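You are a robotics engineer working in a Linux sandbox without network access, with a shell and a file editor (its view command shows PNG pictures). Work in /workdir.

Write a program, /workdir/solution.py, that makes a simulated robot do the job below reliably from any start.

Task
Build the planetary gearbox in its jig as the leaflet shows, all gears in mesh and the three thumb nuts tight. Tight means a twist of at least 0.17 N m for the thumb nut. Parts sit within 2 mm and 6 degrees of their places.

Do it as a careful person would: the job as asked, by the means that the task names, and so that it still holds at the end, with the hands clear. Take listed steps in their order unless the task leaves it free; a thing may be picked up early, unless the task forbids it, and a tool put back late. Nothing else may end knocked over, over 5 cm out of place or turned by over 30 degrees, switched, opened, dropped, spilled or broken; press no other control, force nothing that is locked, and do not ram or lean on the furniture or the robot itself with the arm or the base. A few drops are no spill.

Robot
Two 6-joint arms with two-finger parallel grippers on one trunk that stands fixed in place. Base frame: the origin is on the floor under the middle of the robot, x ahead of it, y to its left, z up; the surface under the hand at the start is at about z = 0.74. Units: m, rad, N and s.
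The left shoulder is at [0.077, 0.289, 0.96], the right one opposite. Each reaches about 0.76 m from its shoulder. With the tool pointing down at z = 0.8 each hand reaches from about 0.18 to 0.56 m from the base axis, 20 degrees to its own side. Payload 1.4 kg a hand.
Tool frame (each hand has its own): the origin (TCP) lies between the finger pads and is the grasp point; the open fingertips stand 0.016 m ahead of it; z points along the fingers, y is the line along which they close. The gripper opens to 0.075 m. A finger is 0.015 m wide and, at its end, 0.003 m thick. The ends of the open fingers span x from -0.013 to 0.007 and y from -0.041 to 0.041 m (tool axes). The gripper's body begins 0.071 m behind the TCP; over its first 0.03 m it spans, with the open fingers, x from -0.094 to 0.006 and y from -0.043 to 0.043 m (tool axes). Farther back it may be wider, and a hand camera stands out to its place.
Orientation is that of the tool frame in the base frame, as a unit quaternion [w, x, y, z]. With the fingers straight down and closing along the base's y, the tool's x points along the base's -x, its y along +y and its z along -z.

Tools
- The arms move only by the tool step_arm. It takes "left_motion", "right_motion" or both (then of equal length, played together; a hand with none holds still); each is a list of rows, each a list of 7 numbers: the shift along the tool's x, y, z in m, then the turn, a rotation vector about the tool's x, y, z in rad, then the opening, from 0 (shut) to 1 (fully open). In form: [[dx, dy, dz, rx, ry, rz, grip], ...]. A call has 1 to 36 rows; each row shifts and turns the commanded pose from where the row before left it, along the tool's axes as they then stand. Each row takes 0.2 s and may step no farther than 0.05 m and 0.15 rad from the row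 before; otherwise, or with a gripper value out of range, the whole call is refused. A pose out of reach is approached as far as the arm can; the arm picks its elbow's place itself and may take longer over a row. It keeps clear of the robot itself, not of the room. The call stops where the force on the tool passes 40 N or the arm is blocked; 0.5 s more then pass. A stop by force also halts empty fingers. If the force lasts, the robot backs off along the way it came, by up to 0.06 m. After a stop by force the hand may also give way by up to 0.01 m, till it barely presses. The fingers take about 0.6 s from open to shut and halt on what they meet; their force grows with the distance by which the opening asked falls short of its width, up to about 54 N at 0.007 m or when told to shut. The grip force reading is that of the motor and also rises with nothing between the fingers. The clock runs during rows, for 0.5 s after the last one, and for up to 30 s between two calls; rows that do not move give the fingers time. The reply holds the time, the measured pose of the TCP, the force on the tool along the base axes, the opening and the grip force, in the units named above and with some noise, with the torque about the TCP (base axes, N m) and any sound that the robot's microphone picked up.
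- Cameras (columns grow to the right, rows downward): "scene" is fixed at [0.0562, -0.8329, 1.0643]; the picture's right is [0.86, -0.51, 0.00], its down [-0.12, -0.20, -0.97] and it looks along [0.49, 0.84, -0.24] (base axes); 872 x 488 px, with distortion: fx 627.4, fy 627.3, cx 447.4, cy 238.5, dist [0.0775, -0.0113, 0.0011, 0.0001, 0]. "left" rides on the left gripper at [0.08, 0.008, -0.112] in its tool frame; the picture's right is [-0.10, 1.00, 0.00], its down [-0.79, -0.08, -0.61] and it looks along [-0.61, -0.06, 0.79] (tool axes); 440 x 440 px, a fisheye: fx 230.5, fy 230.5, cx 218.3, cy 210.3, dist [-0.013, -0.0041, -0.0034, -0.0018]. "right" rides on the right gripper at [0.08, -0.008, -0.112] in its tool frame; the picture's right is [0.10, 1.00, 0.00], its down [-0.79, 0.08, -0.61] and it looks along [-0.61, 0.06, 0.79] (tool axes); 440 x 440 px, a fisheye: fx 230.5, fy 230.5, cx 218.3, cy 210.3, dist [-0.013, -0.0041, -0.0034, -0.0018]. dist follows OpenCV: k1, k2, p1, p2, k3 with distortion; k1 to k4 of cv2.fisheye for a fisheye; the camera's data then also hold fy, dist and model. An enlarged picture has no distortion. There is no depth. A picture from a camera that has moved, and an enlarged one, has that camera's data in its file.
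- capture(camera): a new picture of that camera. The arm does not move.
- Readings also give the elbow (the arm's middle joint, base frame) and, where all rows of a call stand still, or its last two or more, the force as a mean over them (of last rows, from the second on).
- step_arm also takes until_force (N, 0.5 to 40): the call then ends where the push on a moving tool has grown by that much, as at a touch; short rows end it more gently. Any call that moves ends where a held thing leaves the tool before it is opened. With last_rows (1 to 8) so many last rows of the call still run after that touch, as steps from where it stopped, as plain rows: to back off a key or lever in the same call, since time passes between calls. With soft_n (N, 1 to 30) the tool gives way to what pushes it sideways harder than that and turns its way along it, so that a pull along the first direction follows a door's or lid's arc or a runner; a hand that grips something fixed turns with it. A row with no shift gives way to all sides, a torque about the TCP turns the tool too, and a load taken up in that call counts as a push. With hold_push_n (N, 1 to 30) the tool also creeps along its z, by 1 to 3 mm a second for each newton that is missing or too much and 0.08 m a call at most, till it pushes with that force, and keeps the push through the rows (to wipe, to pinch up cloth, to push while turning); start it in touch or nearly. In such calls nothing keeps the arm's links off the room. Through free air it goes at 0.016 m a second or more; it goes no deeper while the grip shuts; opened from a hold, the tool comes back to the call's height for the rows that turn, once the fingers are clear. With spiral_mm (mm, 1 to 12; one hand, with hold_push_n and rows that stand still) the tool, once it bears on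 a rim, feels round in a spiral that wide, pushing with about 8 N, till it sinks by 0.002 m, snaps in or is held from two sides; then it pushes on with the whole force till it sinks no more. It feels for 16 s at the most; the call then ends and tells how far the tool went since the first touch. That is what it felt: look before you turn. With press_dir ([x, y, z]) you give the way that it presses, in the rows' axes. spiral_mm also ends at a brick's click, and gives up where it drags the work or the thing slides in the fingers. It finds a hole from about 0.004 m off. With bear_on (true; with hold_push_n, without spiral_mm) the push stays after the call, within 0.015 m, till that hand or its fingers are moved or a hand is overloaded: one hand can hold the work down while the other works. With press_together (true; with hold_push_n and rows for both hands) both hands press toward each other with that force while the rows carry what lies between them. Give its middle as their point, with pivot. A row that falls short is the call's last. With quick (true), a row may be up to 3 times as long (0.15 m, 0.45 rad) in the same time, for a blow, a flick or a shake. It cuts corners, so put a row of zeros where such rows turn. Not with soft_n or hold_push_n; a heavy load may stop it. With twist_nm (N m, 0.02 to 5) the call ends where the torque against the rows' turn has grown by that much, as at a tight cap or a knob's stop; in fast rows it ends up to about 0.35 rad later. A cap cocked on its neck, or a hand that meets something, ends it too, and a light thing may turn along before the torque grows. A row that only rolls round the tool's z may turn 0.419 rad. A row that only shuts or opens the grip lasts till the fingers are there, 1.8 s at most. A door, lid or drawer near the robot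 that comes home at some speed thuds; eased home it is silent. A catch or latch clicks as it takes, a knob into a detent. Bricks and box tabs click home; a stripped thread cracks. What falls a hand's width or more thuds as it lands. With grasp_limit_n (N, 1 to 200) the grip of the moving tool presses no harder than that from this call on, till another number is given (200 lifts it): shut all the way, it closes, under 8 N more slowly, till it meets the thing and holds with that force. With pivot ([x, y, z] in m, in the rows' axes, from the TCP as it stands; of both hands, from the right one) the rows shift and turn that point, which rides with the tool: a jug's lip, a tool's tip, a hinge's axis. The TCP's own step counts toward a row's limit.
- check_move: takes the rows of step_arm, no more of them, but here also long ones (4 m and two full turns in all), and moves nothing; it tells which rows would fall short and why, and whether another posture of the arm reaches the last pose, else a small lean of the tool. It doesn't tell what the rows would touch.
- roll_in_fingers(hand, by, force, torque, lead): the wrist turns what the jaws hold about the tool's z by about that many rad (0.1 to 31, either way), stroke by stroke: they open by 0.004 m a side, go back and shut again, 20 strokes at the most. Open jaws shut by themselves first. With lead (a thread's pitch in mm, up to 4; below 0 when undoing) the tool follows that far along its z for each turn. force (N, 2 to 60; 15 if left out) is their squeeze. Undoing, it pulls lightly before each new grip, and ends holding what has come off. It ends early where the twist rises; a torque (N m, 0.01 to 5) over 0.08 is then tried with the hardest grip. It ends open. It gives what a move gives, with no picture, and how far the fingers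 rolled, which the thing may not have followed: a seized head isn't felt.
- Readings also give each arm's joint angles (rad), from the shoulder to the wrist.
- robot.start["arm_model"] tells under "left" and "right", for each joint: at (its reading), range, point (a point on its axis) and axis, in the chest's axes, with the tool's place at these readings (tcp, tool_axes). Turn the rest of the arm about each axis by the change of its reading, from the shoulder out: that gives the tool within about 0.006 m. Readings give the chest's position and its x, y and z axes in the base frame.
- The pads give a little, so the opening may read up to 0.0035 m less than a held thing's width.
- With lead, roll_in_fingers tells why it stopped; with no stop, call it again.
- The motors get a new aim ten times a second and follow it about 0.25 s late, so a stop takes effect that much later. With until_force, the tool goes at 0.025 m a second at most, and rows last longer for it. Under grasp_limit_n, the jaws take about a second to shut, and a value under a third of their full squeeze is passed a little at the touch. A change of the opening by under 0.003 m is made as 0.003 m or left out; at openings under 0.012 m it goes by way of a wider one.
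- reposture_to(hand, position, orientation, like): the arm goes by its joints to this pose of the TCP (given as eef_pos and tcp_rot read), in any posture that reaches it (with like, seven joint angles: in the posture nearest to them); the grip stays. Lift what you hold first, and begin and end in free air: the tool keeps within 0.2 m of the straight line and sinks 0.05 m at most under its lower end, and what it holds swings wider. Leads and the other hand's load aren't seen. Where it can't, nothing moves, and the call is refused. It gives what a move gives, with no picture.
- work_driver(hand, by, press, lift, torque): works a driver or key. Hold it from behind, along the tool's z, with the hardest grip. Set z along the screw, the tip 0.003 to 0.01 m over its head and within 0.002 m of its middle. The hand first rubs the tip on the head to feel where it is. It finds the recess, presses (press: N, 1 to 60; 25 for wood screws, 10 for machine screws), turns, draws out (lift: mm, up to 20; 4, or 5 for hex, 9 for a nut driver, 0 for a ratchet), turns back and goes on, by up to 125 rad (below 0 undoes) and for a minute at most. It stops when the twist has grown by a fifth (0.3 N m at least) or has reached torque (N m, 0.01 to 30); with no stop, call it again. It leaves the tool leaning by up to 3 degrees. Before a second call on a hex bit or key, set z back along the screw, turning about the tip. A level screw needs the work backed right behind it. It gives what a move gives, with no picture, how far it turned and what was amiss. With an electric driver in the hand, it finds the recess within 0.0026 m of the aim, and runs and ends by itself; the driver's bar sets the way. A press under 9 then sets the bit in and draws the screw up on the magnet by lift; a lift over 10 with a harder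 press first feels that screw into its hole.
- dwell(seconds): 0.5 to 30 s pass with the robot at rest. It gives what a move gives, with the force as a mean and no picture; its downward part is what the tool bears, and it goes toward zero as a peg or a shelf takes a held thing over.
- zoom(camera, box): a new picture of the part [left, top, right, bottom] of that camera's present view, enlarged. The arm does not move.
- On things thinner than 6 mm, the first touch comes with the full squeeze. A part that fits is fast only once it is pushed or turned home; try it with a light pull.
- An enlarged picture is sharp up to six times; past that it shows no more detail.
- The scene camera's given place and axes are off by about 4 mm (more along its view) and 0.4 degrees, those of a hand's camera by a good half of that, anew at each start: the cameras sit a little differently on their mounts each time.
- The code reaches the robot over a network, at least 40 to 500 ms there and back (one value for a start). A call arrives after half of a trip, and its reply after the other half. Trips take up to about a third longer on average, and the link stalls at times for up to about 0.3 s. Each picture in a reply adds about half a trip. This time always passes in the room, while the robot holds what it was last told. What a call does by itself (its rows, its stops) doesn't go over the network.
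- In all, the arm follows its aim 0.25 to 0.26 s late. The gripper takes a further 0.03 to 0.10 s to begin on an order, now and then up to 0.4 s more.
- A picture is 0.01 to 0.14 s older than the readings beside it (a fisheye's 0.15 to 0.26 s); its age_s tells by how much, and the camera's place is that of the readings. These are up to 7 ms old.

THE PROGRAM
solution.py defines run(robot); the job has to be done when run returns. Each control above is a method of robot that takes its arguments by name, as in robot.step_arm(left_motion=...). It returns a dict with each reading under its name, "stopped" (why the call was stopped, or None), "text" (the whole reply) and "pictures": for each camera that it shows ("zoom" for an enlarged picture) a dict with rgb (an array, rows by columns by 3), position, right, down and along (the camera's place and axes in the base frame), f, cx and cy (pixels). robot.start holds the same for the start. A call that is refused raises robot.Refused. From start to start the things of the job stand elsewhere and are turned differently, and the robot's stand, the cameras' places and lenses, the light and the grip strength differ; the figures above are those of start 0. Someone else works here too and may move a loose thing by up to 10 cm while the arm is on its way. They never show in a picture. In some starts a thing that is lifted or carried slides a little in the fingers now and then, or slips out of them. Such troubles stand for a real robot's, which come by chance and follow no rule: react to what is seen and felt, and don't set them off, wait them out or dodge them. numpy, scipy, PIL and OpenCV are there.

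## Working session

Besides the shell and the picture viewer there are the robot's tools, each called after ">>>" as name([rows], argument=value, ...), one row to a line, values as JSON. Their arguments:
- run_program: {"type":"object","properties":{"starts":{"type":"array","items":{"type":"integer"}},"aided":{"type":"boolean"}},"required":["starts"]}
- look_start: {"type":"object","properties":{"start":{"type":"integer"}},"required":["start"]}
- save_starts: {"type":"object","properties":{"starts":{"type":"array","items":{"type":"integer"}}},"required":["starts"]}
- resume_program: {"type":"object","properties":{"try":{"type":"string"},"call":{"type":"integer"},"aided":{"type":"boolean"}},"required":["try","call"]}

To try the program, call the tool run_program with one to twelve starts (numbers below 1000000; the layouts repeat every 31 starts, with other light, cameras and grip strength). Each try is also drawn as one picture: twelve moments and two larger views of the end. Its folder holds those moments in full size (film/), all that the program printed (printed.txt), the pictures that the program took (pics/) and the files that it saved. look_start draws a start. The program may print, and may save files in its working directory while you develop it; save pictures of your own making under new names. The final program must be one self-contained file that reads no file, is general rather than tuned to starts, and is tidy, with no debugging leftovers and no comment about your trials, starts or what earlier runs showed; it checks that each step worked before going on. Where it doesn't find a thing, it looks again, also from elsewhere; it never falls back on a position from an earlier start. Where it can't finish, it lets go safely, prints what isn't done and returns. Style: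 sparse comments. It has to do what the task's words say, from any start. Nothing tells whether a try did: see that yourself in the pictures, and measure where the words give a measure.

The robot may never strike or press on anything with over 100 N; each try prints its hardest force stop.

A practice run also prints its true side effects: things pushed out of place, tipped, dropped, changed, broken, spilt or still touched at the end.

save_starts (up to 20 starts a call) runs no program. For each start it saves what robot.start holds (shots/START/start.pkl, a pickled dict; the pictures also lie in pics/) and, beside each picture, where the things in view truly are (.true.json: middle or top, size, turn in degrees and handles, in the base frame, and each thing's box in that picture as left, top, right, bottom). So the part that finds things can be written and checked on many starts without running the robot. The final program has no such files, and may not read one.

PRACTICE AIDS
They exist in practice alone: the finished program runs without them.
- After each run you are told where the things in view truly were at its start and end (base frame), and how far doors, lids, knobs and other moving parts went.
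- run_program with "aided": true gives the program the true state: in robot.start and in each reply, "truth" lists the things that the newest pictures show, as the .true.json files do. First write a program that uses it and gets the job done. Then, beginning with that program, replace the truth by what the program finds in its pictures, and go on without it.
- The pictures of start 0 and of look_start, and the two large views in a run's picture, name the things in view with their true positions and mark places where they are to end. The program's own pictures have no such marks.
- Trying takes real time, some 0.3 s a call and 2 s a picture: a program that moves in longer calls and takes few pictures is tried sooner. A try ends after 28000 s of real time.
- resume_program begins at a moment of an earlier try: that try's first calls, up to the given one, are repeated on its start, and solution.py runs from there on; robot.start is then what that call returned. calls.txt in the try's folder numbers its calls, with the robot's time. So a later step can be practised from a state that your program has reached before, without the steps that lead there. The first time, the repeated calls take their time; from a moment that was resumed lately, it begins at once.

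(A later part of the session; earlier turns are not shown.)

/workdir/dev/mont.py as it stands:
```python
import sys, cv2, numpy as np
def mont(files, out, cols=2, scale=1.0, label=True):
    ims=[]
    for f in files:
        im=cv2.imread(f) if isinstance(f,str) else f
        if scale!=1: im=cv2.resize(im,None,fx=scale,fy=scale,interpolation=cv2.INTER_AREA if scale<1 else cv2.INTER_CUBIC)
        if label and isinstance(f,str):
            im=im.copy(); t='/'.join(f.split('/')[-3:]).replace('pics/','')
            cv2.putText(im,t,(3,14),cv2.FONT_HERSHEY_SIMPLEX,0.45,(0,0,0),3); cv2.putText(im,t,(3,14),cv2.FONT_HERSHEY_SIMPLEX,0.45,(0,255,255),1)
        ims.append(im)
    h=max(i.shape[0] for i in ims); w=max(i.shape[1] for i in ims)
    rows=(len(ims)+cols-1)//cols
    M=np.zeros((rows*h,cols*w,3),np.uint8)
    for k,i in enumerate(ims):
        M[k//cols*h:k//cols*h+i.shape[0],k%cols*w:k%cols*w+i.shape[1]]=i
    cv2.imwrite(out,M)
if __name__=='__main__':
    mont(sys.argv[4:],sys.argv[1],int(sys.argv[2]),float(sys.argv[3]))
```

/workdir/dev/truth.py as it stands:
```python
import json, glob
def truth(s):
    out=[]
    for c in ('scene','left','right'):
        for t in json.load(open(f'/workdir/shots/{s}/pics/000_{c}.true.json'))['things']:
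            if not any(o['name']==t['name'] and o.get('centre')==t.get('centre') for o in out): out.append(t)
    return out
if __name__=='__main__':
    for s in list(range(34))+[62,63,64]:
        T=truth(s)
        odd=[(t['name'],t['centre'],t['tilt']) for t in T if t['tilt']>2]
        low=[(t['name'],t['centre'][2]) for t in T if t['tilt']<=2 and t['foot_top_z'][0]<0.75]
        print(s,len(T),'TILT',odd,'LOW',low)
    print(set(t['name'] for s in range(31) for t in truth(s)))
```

```bash
cd /workdir; head -c 5500 runs/005_start0/printed.txt; ls runs/005_start0/pics; P=runs/005_start0/pics; python3 dev/mont.py dev/a.png 3 1.3 $(ls $P/0[12]*.png $P/03*.png 2>/dev/null | tail -5)
```

```text
/workdir/runs/005_start0 2
0.5496883392333984
time: 1.0
left_eef_pos: [0.3167, 0.1035, 0.9778]
left_tcp_rot: [-0.001, 0.004, 1.0, -0.003]
left_wrist_force: [-0.2, 0.4, -0.3]
left_ft_torque: [-0.02, -0.02, 0.03]
left_width: 0.075
left_gripper_force: 0.1
left_joint angles: [0.576, 0.335, 0.0, 1.442, 1.363, 1.566, 0.571]
left_elbow: [0.1501, 0.242, 1.209]
right_eef_pos: [0.301, -0.1443, 0.9395]
right_tcp_rot: [0.002, -0.001, 1.0, 0.004]
right_wrist_force: [0.0, 0.0, 1.3]
right_ft_torque: [-0.04, 0.04, 0.02]
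right_width: 0.075
right_gripper_force: 0.0
right_joint angles: [0.497, 0.204, 0.0, 1.759, 1.169, 1.566, 0.496]
right_elbow: [0.1249, -0.2648, 1.218]
right joints allow a turn about the tool's z of: [1.571, -2.618]
chest position: [0.0001, 0.0001, 0.9599]
chest axes: [[1.0, 0.0, 0.0], [0.0, 1.0, 0.0], [0.0, 0.0, 1.0]]
['stopped', 'text', 'time', 'left_eef_pos', 'left_tcp_rot', 'left_wrist_force', 'left_ft_torque', 'left_width', 'left_gripper_force', 'left_joint angles', 'left_elbow', 'right_eef_pos', 'right_tcp_rot', 'right_wrist_force', 'right_ft_torque', 'right_width', 'right_gripper_force', 'right_joint angles', 'right_elbow', "right joints allow a turn about the tool's z of", 'chest position', 'chest axes', 'pictures'] {}
0.7833034992218018
time: 2.6
left_eef_pos: [0.3167, 0.1035, 0.9778]
left_tcp_rot: [-0.001, 0.004, 1.0, -0.003]
left_wrist_force: [-0.2, -0.3, 0.1]
left_mean force: [-0.11, 0.29, -0.14]
left_ft_torque: [0.03, 0.03, 0.0]
left_width: 0.075
left_gripper_force: 0.0
left_joint angles: [0.576, 0.335, 0.0, 1.442, 1.363, 1.566, 0.571]
left_elbow: [0.1501, 0.242, 1.209]
right_eef_pos: [0.3009, -0.1444, 0.9394]
right_tcp_rot: [0.002, -0.001, 1.0, 0.003]
right_wrist_force: [-0.4, 0.5, 0.9]
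right_mean force: [-0.27, 0.18, 0.85]
right_ft_torque: [-0.02, 0.01, 0.03]
right_width: 0.075
right_gripper_force: 0.2
right_joint angles: [0.497, 0.204, 0.0, 1.759, 1.169, 1.566, 0.496]
right_elbow: [0.1249, -0.2648, 1.218]
chest position: [0.0001, 0.0001, 0.9599]
chest axes: [[1.0, 0.0, 0.0], [0.0, 1.0, 0.0], [0.0, 0.0, 1.0]]
0.4352550506591797 3.5 [0.3008, -0.1444, 0.9394] [0.002, -0.001, 1.0, 0.003]
0.4410669803619385 4.3 [0.3008, -0.1444, 0.9394] [0.002, -0.001, 1.0, 0.003]
0.4528048038482666 5.2 [0.3008, -0.1444, 0.9393] [0.002, -0.001, 1.0, 0.003]
0.7395038604736328 6.0 [0.3008, -0.1444, 0.9393] [0.001, -0.001, 1.0, 0.003] [-0.4, -0.4, 0.1]
0.4402773380279541 6.9 [0.2992, -0.1444, 0.9384] [0.0, -0.002, 1.0, 0.003] [1.6, 0.8, 0.4]
0.4426717758178711 7.7 [0.2976, -0.1446, 0.9372] [-0.001, -0.002, 1.0, 0.003] [2.1, 0.9, 0.2]
0.42256689071655273 8.5 [0.2974, -0.1446, 0.937] [-0.001, -0.003, 1.0, 0.003] [1.8, 0.5, 0.4]
0.4421992301940918 9.4 [0.2957, -0.1444, 0.9369] [-0.001, -0.003, 1.0, 0.003] [2.2, 1.0, 1.1]
0.4578053951263428 10.2 [0.2955, -0.1444, 0.9372] [-0.001, -0.003, 1.0, 0.003] [1.6, 0.8, -0.6]
0.7756719589233398 11.1 [0.2945, -0.1444, 0.9378] [0.0, -0.002, 1.0, 0.004] [2.1, 0.1, -0.1]
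0.45200634002685547 12.0 [0.2931, -0.1446, 0.9375] [-0.001, -0.003, 1.0, 0.003] [3.0, 1.2, 0.2]
0.4403407573699951 12.8 [0.2917, -0.1447, 0.9374] [-0.001, -0.003, 1.0, 0.003] [2.2, 0.5, 0.0]
0.4206562042236328 13.7 [0.2908, -0.1442, 0.937] [-0.001, -0.003, 1.0, 0.003] [2.1, 0.5, 0.3]
0.4264087677001953 14.5 [0.2904, -0.1439, 0.9373] [-0.001, -0.003, 1.0, 0.003] [2.0, 0.6, -0.7]
0.4184701442718506 15.3 [0.291, -0.1427, 0.9372] [0.0, -0.004, 1.0, 0.003] [3.1, 0.1, 0.9]
0.7614634037017822 16.2 [0.2901, -0.1413, 0.9376] [0.0, -0.003, 1.0, 0.003] [-0.3, 0.5, -1.0]
0.4377760887145996 17.0 [0.2905, -0.1403, 0.9376] [0.001, -0.003, 1.0, 0.003] [-1.9, -1.8, -0.1]
0.47637224197387695 17.9 [0.291, -0.1391, 0.9382] [0.002, -0.003, 1.0, 0.004] [-2.4, -1.6, -0.9]
0.4213216304779053 18.8 [0.291, -0.1374, 0.9378] [0.002, -0.003, 1.0, 0.004] [-0.4, -0.7, 0.2]
0.4207336902618408 19.6 [0.2911, -0.1374, 0.9378] [0.002, -0.003, 1.0, 0.004] [-1.7, -0.8, -1.1]
0.43341708183288574 20.5 [0.292, -0.1366, 0.9378] [0.002, -0.003, 1.0, 0.004] [-2.3, -1.9, -1.9]
0.7351944446563721 21.3 [0.2924, -0.1353, 0.9381] [0.003, -0.003, 1.0, 0.004] [-2.0, -0.6, -1.3]
0.4666280746459961 22.2 [0.2921, -0.1343, 0.9382] [0.003, -0.003, 1.0, 0.005] [-1.7, -1.2, -0.5]
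0.663200855255127
taken ['stopped', 'text', 'taken', 'pictures']
0.5300886631011963
2.51 times; it has an f, cx and cy of its own {'position': array([ 0.213 , -0.1428,  1.0486]), 'right': array([-0.1017,  0.9948,  0.0085]), 'down': array([0.7842, 0.075 , 0.6161]), 'along': array([ 0.6122,  0.0693, -0.7876]), 'f': 578.7, 'cx': 214.7, 'cy': 220.6, 'age_s': 0.236, 'rgb': (440, 440, 3)}
0.6618320941925049
0.85 times; it has an f, cx and cy of its own {'position': array([ 0.213 , -0.1428,  1.0486]), 'right': array([-0.1017,  0.9948,  0.0085]), 'down': array([0.7842, 0.075 , 0.6161]), 'along': array([ 0.6123,  0.0693, -0.7876]), 'f': 196.3, 'cx': 215.8, 'cy': 220.4, 'age_s': 0.237, 'rgb': (440, 440, 3)}
0.44589877128601074
3.70 times; it has an f, cx and cy of its own {'position': array([ 0.213 , -0.1428,  1.0486]), 'right': array([-0.1017,  0.9948,  0.0085]), 'down': array([0.7841, 0.075 , 0.6162]), 'along': array([ 0.6123,  0.0693, -0.7876]), 'f': 851.8, 'cx': -235.4, 'cy': 540.2, 'age_s': 0.224, 'rgb': (440, 440, 3)}
0.45303773880004883
5.38 times; it has an f, cx and cy of its own {'position': array([ 0.2131, -0.1428,  1.0486]), 'right': array([-0.1018,  0.9948,  0.0085]), 'down': array([0.7841, 0.075 , 0.6162]), 'along': array([ 0.6123,  0.0693, -0.7876]), 'f': 1241.0, 'cx': 210.2, 'cy': 33000_left.json
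000_left.png
000_right.json
000_right.png
000_scene.json
000_scene.png
030_right.json
030_right.png
031_zoom.json
031_zoom.png
032_zoom.json
032_zoom.png
033_zoom.json
033_zoom.png
034_zoom.json
034_zoom.png
```

View /workdir/dev/a.png

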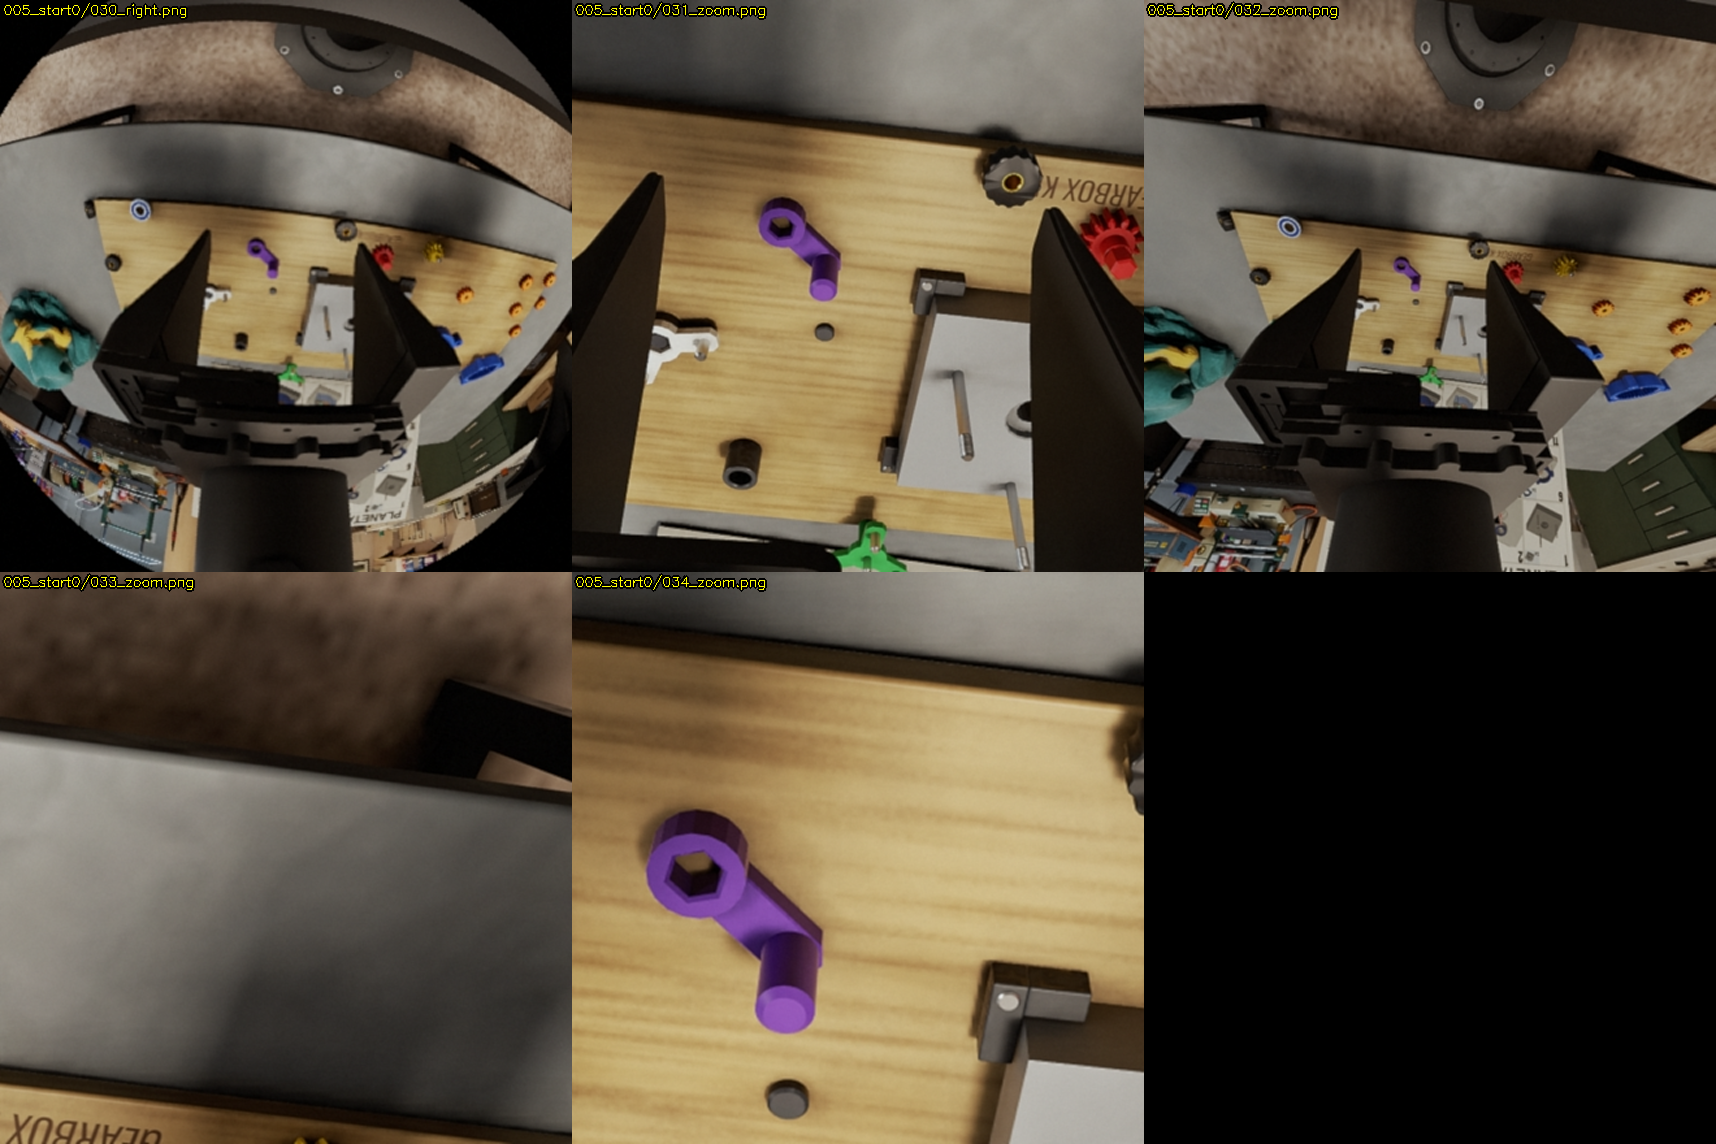

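```bash
cd /workdir && python3 - <<'E'
import sys; sys.path.insert(0,'dev')
from truth import truth
import numpy as np
for s in range(31):
    T=truth(s)
    g=lambda n:[(t['centre'],t['yaw']) for t in T if t['name']==n]
    print(s,g('middle carrier'),g('gearbox spider'),g('output carrier'),g('ring gear'))
import collections
D=collections.defaultdict(list)
for s in range(31):
    T=truth(s)
    mc=np.array([t['centre'] for t in T if t['name']=='middle carrier'][0])
    for t in T: D[t['name']].append(t['centre'][:2]+list(np.array(t['centre'][:2])-mc[:2]))
for k,v in D.items(): print(k,np.min(v,0),np.max(v,0))
E
```

```text
0 [([0.48, -0.227, 0.77], -110.0)] [([0.563, -0.308, 0.767], -82.0)] [([0.615, -0.1, 0.772], 86.0)] [([0.61, 0.285, 0.764], 135.0), ([0.556, 0.119, 0.764], -94.0)]
1 [([0.48, -0.177, 0.77], -110.0)] [([0.563, -0.258, 0.767], -82.0)] [([0.54, -0.098, 0.772], 14.0)] [([0.572, 0.378, 0.762], 94.0), ([0.556, 0.169, 0.764], -94.0)]
2 [([0.43, -0.177, 0.77], -110.0)] [([0.513, -0.258, 0.767], -82.0)] [([0.518, -0.129, 0.774], -78.0)] [([0.505, 0.331, 0.764], -129.0), ([0.506, 0.169, 0.764], -94.0)]
3 [([0.48, -0.277, 0.77], -110.0)] [([0.563, -0.358, 0.767], -82.0)] [([0.596, -0.199, 0.772], 76.0)] [([0.556, 0.206, 0.764], -84.0), ([0.556, 0.069, 0.764], -94.0)]
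4 [([0.48, -0.277, 0.77], -110.0)] [([0.563, -0.358, 0.767], -82.0)] [([0.601, -0.152, 0.772], 65.0)] [([0.612, 0.212, 0.764], 156.0), ([0.556, 0.069, 0.764], -94.0)]
5 [([0.58, -0.177, 0.77], -110.0)] [([0.663, -0.258, 0.767], -82.0)] [([0.685, -0.109, 0.772], 34.0)] [([0.723, 0.301, 0.764], -174.0), ([0.656, 0.169, 0.764], -94.0)]
6 [([0.58, -0.327, 0.77], -110.0)] [([0.663, -0.408, 0.767], -82.0)] [([0.7, -0.1, 0.772], 163.0)] [([0.69, 0.187, 0.764], -8.0), ([0.634, 0.008, 0.764], 89.0)]
7 [([0.53, -0.327, 0.77], -110.0)] [([0.613, -0.408, 0.767], -82.0)] [([0.645, -0.283, 0.772], 123.0)] [([0.606, 0.156, 0.764], -84.0), ([0.606, 0.019, 0.764], -94.0)]
8 [([0.53, -0.177, 0.77], -110.0)] [([0.613, -0.258, 0.767], -82.0)] [([0.658, -0.135, 0.772], 1.0)] [([0.66, 0.362, 0.76], -61.0), ([0.614, 0.194, 0.764], -148.0)]
9 [([0.58, -0.277, 0.77], -110.0)] [([0.663, -0.358, 0.767], -82.0)] [([0.692, -0.188, 0.766], -6.0)] [([0.663, 0.28, 0.762], 153.0), ([0.681, 0.062, 0.764], -169.0)]
10 [([0.53, -0.277, 0.77], -110.0)] [([0.613, -0.358, 0.767], -82.0)] [([0.651, -0.227, 0.773], 68.0)] [([0.606, 0.206, 0.764], -84.0), ([0.606, 0.069, 0.764], -94.0)]
11 [([0.53, -0.227, 0.77], -110.0)] [([0.613, -0.308, 0.767], -82.0)] [([0.626, -0.14, 0.772], 31.0)] [([0.667, 0.335, 0.758], -79.0), ([0.606, 0.119, 0.764], -94.0)]
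12 [([0.48, -0.177, 0.77], -110.0)] [([0.563, -0.258, 0.767], -82.0)] [([0.616, -0.007, 0.772], -77.0)] [([0.556, 0.306, 0.764], -84.0), ([0.556, 0.169, 0.764], -94.0)]
13 [([0.58, -0.277, 0.77], -110.0)] [([0.663, -0.358, 0.767], -82.0)] [([0.706, -0.153, 0.772], -85.0)] [([0.661, 0.294, 0.759], -23.0), ([0.656, 0.069, 0.764], -94.0)]
14 [([0.48, -0.127, 0.77], -110.0)] [([0.563, -0.208, 0.767], -82.0)] [([0.57, -0.057, 0.773], 164.0)] [([0.592, 0.392, 0.764], 50.0), ([0.556, 0.219, 0.764], -94.0)]
15 [([0.58, -0.177, 0.77], -110.0)] [([0.663, -0.258, 0.767], -82.0)] [([0.71, -0.033, 0.772], -118.0)] [([0.632, 0.365, 0.764], -21.0), ([0.656, 0.169, 0.764], -94.0)]
16 [([0.48, -0.177, 0.77], -110.0)] [([0.563, -0.258, 0.767], -82.0)] [([0.6, -0.043, 0.772], 57.0)] [([0.556, 0.306, 0.764], -84.0), ([0.556, 0.169, 0.764], -94.0)]
17 [([0.43, -0.327, 0.77], -110.0)] [([0.513, -0.408, 0.767], -82.0)] [([0.519, -0.243, 0.772], 113.0)] [([0.509, 0.24, 0.76], 160.0), ([0.507, 0.047, 0.764], 3.0)]
18 [([0.48, -0.177, 0.77], -110.0)] [([0.563, -0.258, 0.767], -82.0)] [([0.603, 0.061, 0.772], 74.0)] [([0.553, 0.354, 0.764], 96.0), ([0.556, 0.169, 0.764], -94.0)]
19 [([0.53, -0.277, 0.77], -110.0)] [([0.613, -0.358, 0.767], -82.0)] [([0.644, -0.248, 0.772], 112.0)] [([0.608, 0.264, 0.764], -58.0), ([0.606, 0.069, 0.764], -94.0)]
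20 [([0.58, -0.327, 0.77], -110.0)] [([0.663, -0.408, 0.767], -82.0)] [([0.668, -0.279, 0.774], -78.0)] [([0.674, 0.143, 0.764], 0.0), ([0.656, 0.019, 0.764], -94.0)]
21 [([0.53, -0.327, 0.77], -110.0)] [([0.613, -0.408, 0.767], -82.0)] [([0.653, -0.212, 0.772], 108.0)] [([0.554, 0.224, 0.764], -17.0), ([0.606, 0.019, 0.764], -94.0)]
22 [([0.58, -0.327, 0.77], -110.0)] [([0.663, -0.408, 0.767], -82.0)] [([0.668, -0.279, 0.774], -78.0)] [([0.666, 0.194, 0.764], 19.0), ([0.685, 0.013, 0.764], 97.0)]
23 [([0.58, -0.227, 0.77], -110.0)] [([0.663, -0.308, 0.767], -82.0)] [([0.668, -0.179, 0.774], -78.0)] [([0.666, 0.27, 0.764], 39.0), ([0.656, 0.119, 0.764], -94.0)]
24 [([0.53, -0.227, 0.77], -110.0)] [([0.613, -0.308, 0.767], -82.0)] [([0.639, -0.163, 0.773], 104.0)] [([0.681, 0.267, 0.763], 36.0), ([0.61, 0.128, 0.764], 0.0)]
25 [([0.43, -0.277, 0.77], -110.0)] [([0.513, -0.358, 0.767], -82.0)] [([0.547, -0.214, 0.773], 115.0)] [([0.536, 0.225, 0.764], -118.0), ([0.506, 0.069, 0.764], -94.0)]
26 [([0.58, -0.177, 0.77], -110.0)] [([0.663, -0.258, 0.767], -82.0)] [([0.668, -0.129, 0.774], -78.0)] [([0.673, 0.337, 0.764], 170.0), ([0.662, 0.195, 0.764], -106.0)]
27 [([0.53, -0.227, 0.77], -110.0)] [([0.613, -0.308, 0.767], -82.0)] [([0.598, -0.147, 0.772], -174.0)] [([0.685, 0.31, 0.758], -110.0), ([0.639, 0.126, 0.764], -5.0)]
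28 [([0.53, -0.277, 0.77], -110.0)] [([0.613, -0.358, 0.767], -82.0)] [([0.643, -0.231, 0.772], 137.0)] [([0.628, 0.284, 0.761], 84.0), ([0.621, 0.14, 0.764], -170.0)]
29 [([0.53, -0.277, 0.77], -110.0)] [([0.613, -0.358, 0.767], -82.0)] [([0.618, -0.229, 0.774], -78.0)] [([0.675, 0.254, 0.76], -138.0), ([0.605, 0.105, 0.764], 6.0)]
30 [([0.58, -0.277, 0.77], -110.0)] [([0.663, -0.358, 0.767], -82.0)] [([0.689, -0.207, 0.772], 179.0)] [([0.665, 0.255, 0.764], -153.0), ([0.655, 0.093, 0.764], -91.0)]
output bearing [ 0.307 -0.495 -0.132 -0.168] [0.562 0.208 0.02  0.385]
output carrier [ 0.518 -0.283  0.06   0.029] [0.71  0.061 0.136 0.238]
middle carrier [ 0.43  -0.327  0.     0.   ] [ 0.58  -0.127  0.     0.   ]
middle sun gear [ 0.271 -0.448 -0.163 -0.171] [0.58  0.047 0.051 0.36 ]
input sun gear [ 0.306 -0.528 -0.176 -0.203] [0.607 0.08  0.038 0.257]
planet gear [ 0.294 -0.237 -0.154  0.076] [0.691 0.43  0.128 0.577]
ring gear [0.505 0.008 0.024 0.335] [0.723 0.392 0.155 0.571]
gearbox spider [ 0.513 -0.408  0.083 -0.081] [ 0.663 -0.208  0.083 -0.081]
hand crank [ 0.304 -0.505 -0.159 -0.184] [0.592 0.036 0.046 0.227]
thumb nut [ 0.322 -0.489 -0.136 -0.183] [0.587 0.057 0.012 0.284]
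```

```bash
cd /workdir && mkdir -p src && cat > dev/base0.py <<'E'
import numpy as np, time, pickle
from scipy.spatial.transform import Rotation as Rot
def pose(R=np.eye(3), p=(0,0,0)):
    T=np.eye(4); T[:3,:3]=R; T[:3,3]=p; return T
def rot(v): return Rot.from_rotvec(v).as_matrix()
def rotvec(R): return Rot.from_matrix(R).as_rotvec()
def inv(T):
    return pose(T[:3,:3].T, -T[:3,:3].T@T[:3,3])
def Rz(a): return rot([0,0,a])
def Ry(a): return rot([0,a,0])
def Rx(a): return rot([a,0,0])
DOWN=np.diag([-1.,1,-1])
LO=np.array([-2.583,-1.536,0.035,-1.536,0.035,-2.059]); HI=np.array([3.019,2.059,3.054,1.536,3.107,2.059])
L1,L2,BEND,L3,L4,OFF=0.264,0.2523,0.2403,0.0739,0.1663,0.044
def fk(side,q):
    s=1 if side=='right' else -1
    R=Rz(s*q[0]); p=np.array([0.06,-0.3*s,0.96])+R@[0.02,0,0]
    a=q[1]; p=p+R@[L1*np.sin(a),0,L1*np.cos(a)]
    a=q[1]+q[2]-BEND; p=p+R@[L2*np.sin(a),0,L2*np.cos(a)]
    R=R@Ry(q[1]+q[2]+q[3]); p=p+R[:,2]*L3
    R=R@Rx(s*(q[4]-np.pi/2))@Rz(s*q[5])
    return pose(R,p+R@[OFF,0,L4])
def ik(side,T):
    s=1 if side=='right' else -1
    R=T[:3,:3]; w=T[:3,3]-R@[OFF,0,L4]-[0.06,-0.3*s,0.96]
    az=np.arctan2(w[1],w[0]); M=Rz(-az)@R
    b=np.arcsin(-M[1,2]); pitch=np.arctan2(M[0,2],M[2,2])%(2*np.pi); roll=np.arctan2(M[1,0],M[1,1])
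    r=np.hypot(w[0],w[1])-0.02-L3*np.sin(pitch); z=w[2]-L3*np.cos(pitch)
    c=(r*r+z*z-L1*L1-L2*L2)/(2*L1*L2)
    if abs(c)>0.99: return None
    e=np.arccos(c); q1=np.arctan2(r,z)-np.arctan2(L2*np.sin(e),L1+L2*np.cos(e))
    q=np.array([s*az,q1,e+BEND,pitch-q1-e-BEND,np.pi/2+s*b,s*roll])
    return q if np.all(q>LO+0.02) and np.all(q<HI-0.02) else None
def q2R(q): return Rot.from_quat([q[1],q[2],q[3],q[0]]).as_matrix()
class Arm:
    def __init__(s,robot,side):
        s.robot,s.side=robot,side; s.read(robot.start); s.cmd=s.T.copy(); s.grip=1.0
    def read(s,r):
        s.r=r; s.T=pose(q2R(r[s.side+'_tcp_rot']),r[s.side+'_eef_pos']); s.q=np.delete(r[s.side+'_joint angles'],2)
    def play(s,Ts,**kw):
        for k in range(0,len(Ts),36):
            rows=[]
            for T in Ts[k:k+36]:
                D=inv(s.cmd)@T; rows.append([*D[:3,3],*rotvec(D[:3,:3]),s.grip]); s.cmd=T.copy()
            r=s.robot.step_arm(**{s.side+'_motion':[[float(x) for x in row] for row in rows]},**kw); s.read(r)
            if r['stopped']: print('STOP',r['stopped']); break
        return r
    def joint_to(s,T):
        q0,q1=ik(s.side,s.cmd),ik(s.side,T)
        if q1 is None: return False
        n=1
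        while True:
            Ts=[fk(s.side,q0+(q1-q0)*k/n) for k in range(n+1)]
            D=[inv(a)@b for a,b in zip(Ts,Ts[1:])]
            if max(np.linalg.norm(d[:3,3]) for d in D)<0.045 and max(np.linalg.norm(rotvec(d[:3,:3])) for d in D)<0.14: break
            n+=1
        s.play(Ts[1:]); return True
    def line_to(s,T,step=0.04,**kw):
        d=T[:3,3]-s.cmd[:3,3]; v=rotvec(T[:3,:3]@s.cmd[:3,:3].T)
        n=int(max(np.linalg.norm(d)/step,np.linalg.norm(v)/0.14))+1
        return s.play([pose(rot(v*k/n)@s.cmd[:3,:3],s.cmd[:3,3]+d*k/n) for k in range(1,n+1)],**kw)
E
python3 - <<'E'
import sys; sys.path.insert(0,'/workdir/dev')
from base0 import *
for st in range(0,8):
  d=pickle.load(open(f'/workdir/shots/{st}/start.pkl','rb'))
  for side in ('left','right'):
    m=d['arm_model'][side]; q=np.delete(m['at'],2)
    T=fk(side,q); print(side,np.round((T[:3,3]-[0,0,0.96]-m['tcp'])*1000,2),np.round(np.abs(T[:3,:3].T-m['tool_axes']).max(),4), np.round(ik(side,T)-q,5).max())
    p=d['pictures'][side]; C=pose(np.array([p['right'],p['down'],p['along']]).T,p['position'])
    X=inv(T)@C
    if st<2: print(np.round(X,4))
E
```

```text
left [ 0.11 -0.03  0.06] 0.0001 0.0
[[-9.890e-02 -7.876e-01 -6.082e-01  7.850e-02]
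 [ 9.951e-01 -7.800e-02 -6.090e-02  7.700e-03]
 [ 5.000e-04 -6.113e-01  7.915e-01 -1.118e-01]
 [ 0.000e+00  0.000e+00  0.000e+00  1.000e+00]]
right [ 0.03 -0.03  0.12] 0.0002 0.0
[[ 9.560e-02 -7.880e-01 -6.082e-01  7.840e-02]
 [ 9.954e-01  7.590e-02  5.820e-02 -7.500e-03]
 [ 2.000e-04 -6.111e-01  7.916e-01 -1.109e-01]
 [ 0.000e+00  0.000e+00  0.000e+00  1.000e+00]]
left [ 0.03 -0.03  0.17] 0.0001 -0.0
[[-9.880e-02 -7.862e-01 -6.101e-01  8.000e-02]
 [ 9.951e-01 -7.810e-02 -6.040e-02  7.100e-03]
 [-2.000e-04 -6.130e-01  7.901e-01 -1.120e-01]
 [ 0.000e+00  0.000e+00  0.000e+00  1.000e+00]]
right [0.08 0.05 0.12] 0.0002 0.0
[[ 9.630e-02 -7.864e-01 -6.101e-01  7.990e-02]
 [ 9.954e-01  7.630e-02  5.870e-02 -8.600e-03]
 [ 3.000e-04 -6.130e-01  7.901e-01 -1.109e-01]
 [ 0.000e+00  0.000e+00  0.000e+00  1.000e+00]]
left [ 0.07 -0.05  0.14] 0.0001 0.0
right [0.1  0.08 0.14] 0.0001 0.0
left [0.1  0.05 0.16] 0.0002 0.0
right [ 0.   -0.11  0.13] 0.0001 -0.0
left [ 0.02 -0.    0.17] 0.0001 0.0
right [0.04 0.03 0.1 ] 0.0001 0.0
left [0.09 0.02 0.14] 0.0002 -0.0
right [ 0.02 -0.07  0.09] 0.0001 -0.0
left [ 0.12 -0.    0.1 ] 0.0002 0.0
right [-0.01 -0.05  0.17] 0.0001 0.0
left [ 0.09 -0.    0.14] 0.0002 0.0
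right [0.06 0.02 0.1 ] 0.0001 0.0
```

```bash
cd /workdir && cat >> dev/base0.py <<'E'
def campose(p): return pose(np.array([p['right'],p['down'],p['along']]).T,p['position'])
def fish(p,X):
    th=np.arctan2(np.hypot(X[0],X[1]),X[2]); k=p['dist']; td=th*(1+k[0]*th**2+k[1]*th**4+k[2]*th**6+k[3]*th**8)
    return np.array([p['cx'],p['cy']])+p['f']*td*X[:2]/max(np.hypot(X[0],X[1]),1e-9)
LOG=[]
def shot(robot,arm,P=None,rad=0.1,tag=''):
    p0=robot.start['pictures'][arm.side]
    if P is None:
        p=robot.capture(camera=arm.side)['pictures'][arm.side]
    else:
        m=robot.start['arm_model'][arm.side]; X=inv(fk(arm.side,np.delete(m['at'],2)))@campose(p0)
        c=(inv(arm.T@X)@[*P,1])[:3]; u=fish(p0,c); h=max(30,p0['f']*np.arctan(rad/np.linalg.norm(c)))
        box=np.clip([u[0]-h,u[1]-h,u[0]+h,u[1]+h],0,440)
        try: p=robot.zoom(camera=arm.side,box=[int(x) for x in box])['pictures']['zoom']
        except robot.Refused as e: print('refused',e); return
    LOG.append(dict(side=arm.side,pic=p,T=arm.T.copy(),q=arm.q.copy(),cmd=arm.cmd.copy(),tag=tag,F=arm.r[arm.side+'_wrist_force'],w=arm.r[arm.side+'_width']))
    return p
E
cat > dev/exp1.py <<'E'
def run(robot):
    A={s:Arm(robot,s) for s in ('left','right')}
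    tr=robot.start['truth']; print(tr if not isinstance(tr,dict) else list(tr))
    things=tr if isinstance(tr,list) else tr['things']
    mc=np.array([t['centre'] for t in things if t['name']=='middle carrier'][0])
    J=np.array([mc[0]+0.04,mc[1]+0.21,0.775])
    park={s:pose(Rz(0)@DOWN,[0.28,0.42*(1 if s=='left' else -1),0.98]) for s in A}
    for s in A: A[s].joint_to(park[s])
    rng=np.random.default_rng(1)
    for s,arm in A.items():
        n=0; sg=1 if s=='left' else -1
        while n<36:
            az=np.arctan2(J[1]-0.3*sg,J[0]-0.06)
            R=Rz(az+rng.uniform(-1.3,1.3))@Ry(rng.uniform(-0.6,0.25))@Rx(rng.uniform(-0.3,0.3))@DOWN
            d=R@np.array([-0.25,0,0.97]); h=rng.uniform(0.07,0.2)
            p=J+rng.normal(0,0.02,3)*[1,1,0]-d*h/abs(d[2])+[0,0,0.02]
            T=pose(R,p)
            if ik(s,T) is None or (T@[-0.094,0,-0.071,1])[0]>J[0]+0.12: continue
            arm.joint_to(T); n+=1
            shot(robot,arm); shot(robot,arm,J,0.12)
        arm.joint_to(park[s])
    pickle.dump(dict(log=LOG,things=things),open('log.pkl','wb'))
E
cat dev/base0.py dev/exp1.py > solution.py
```

```text
(no output)
```

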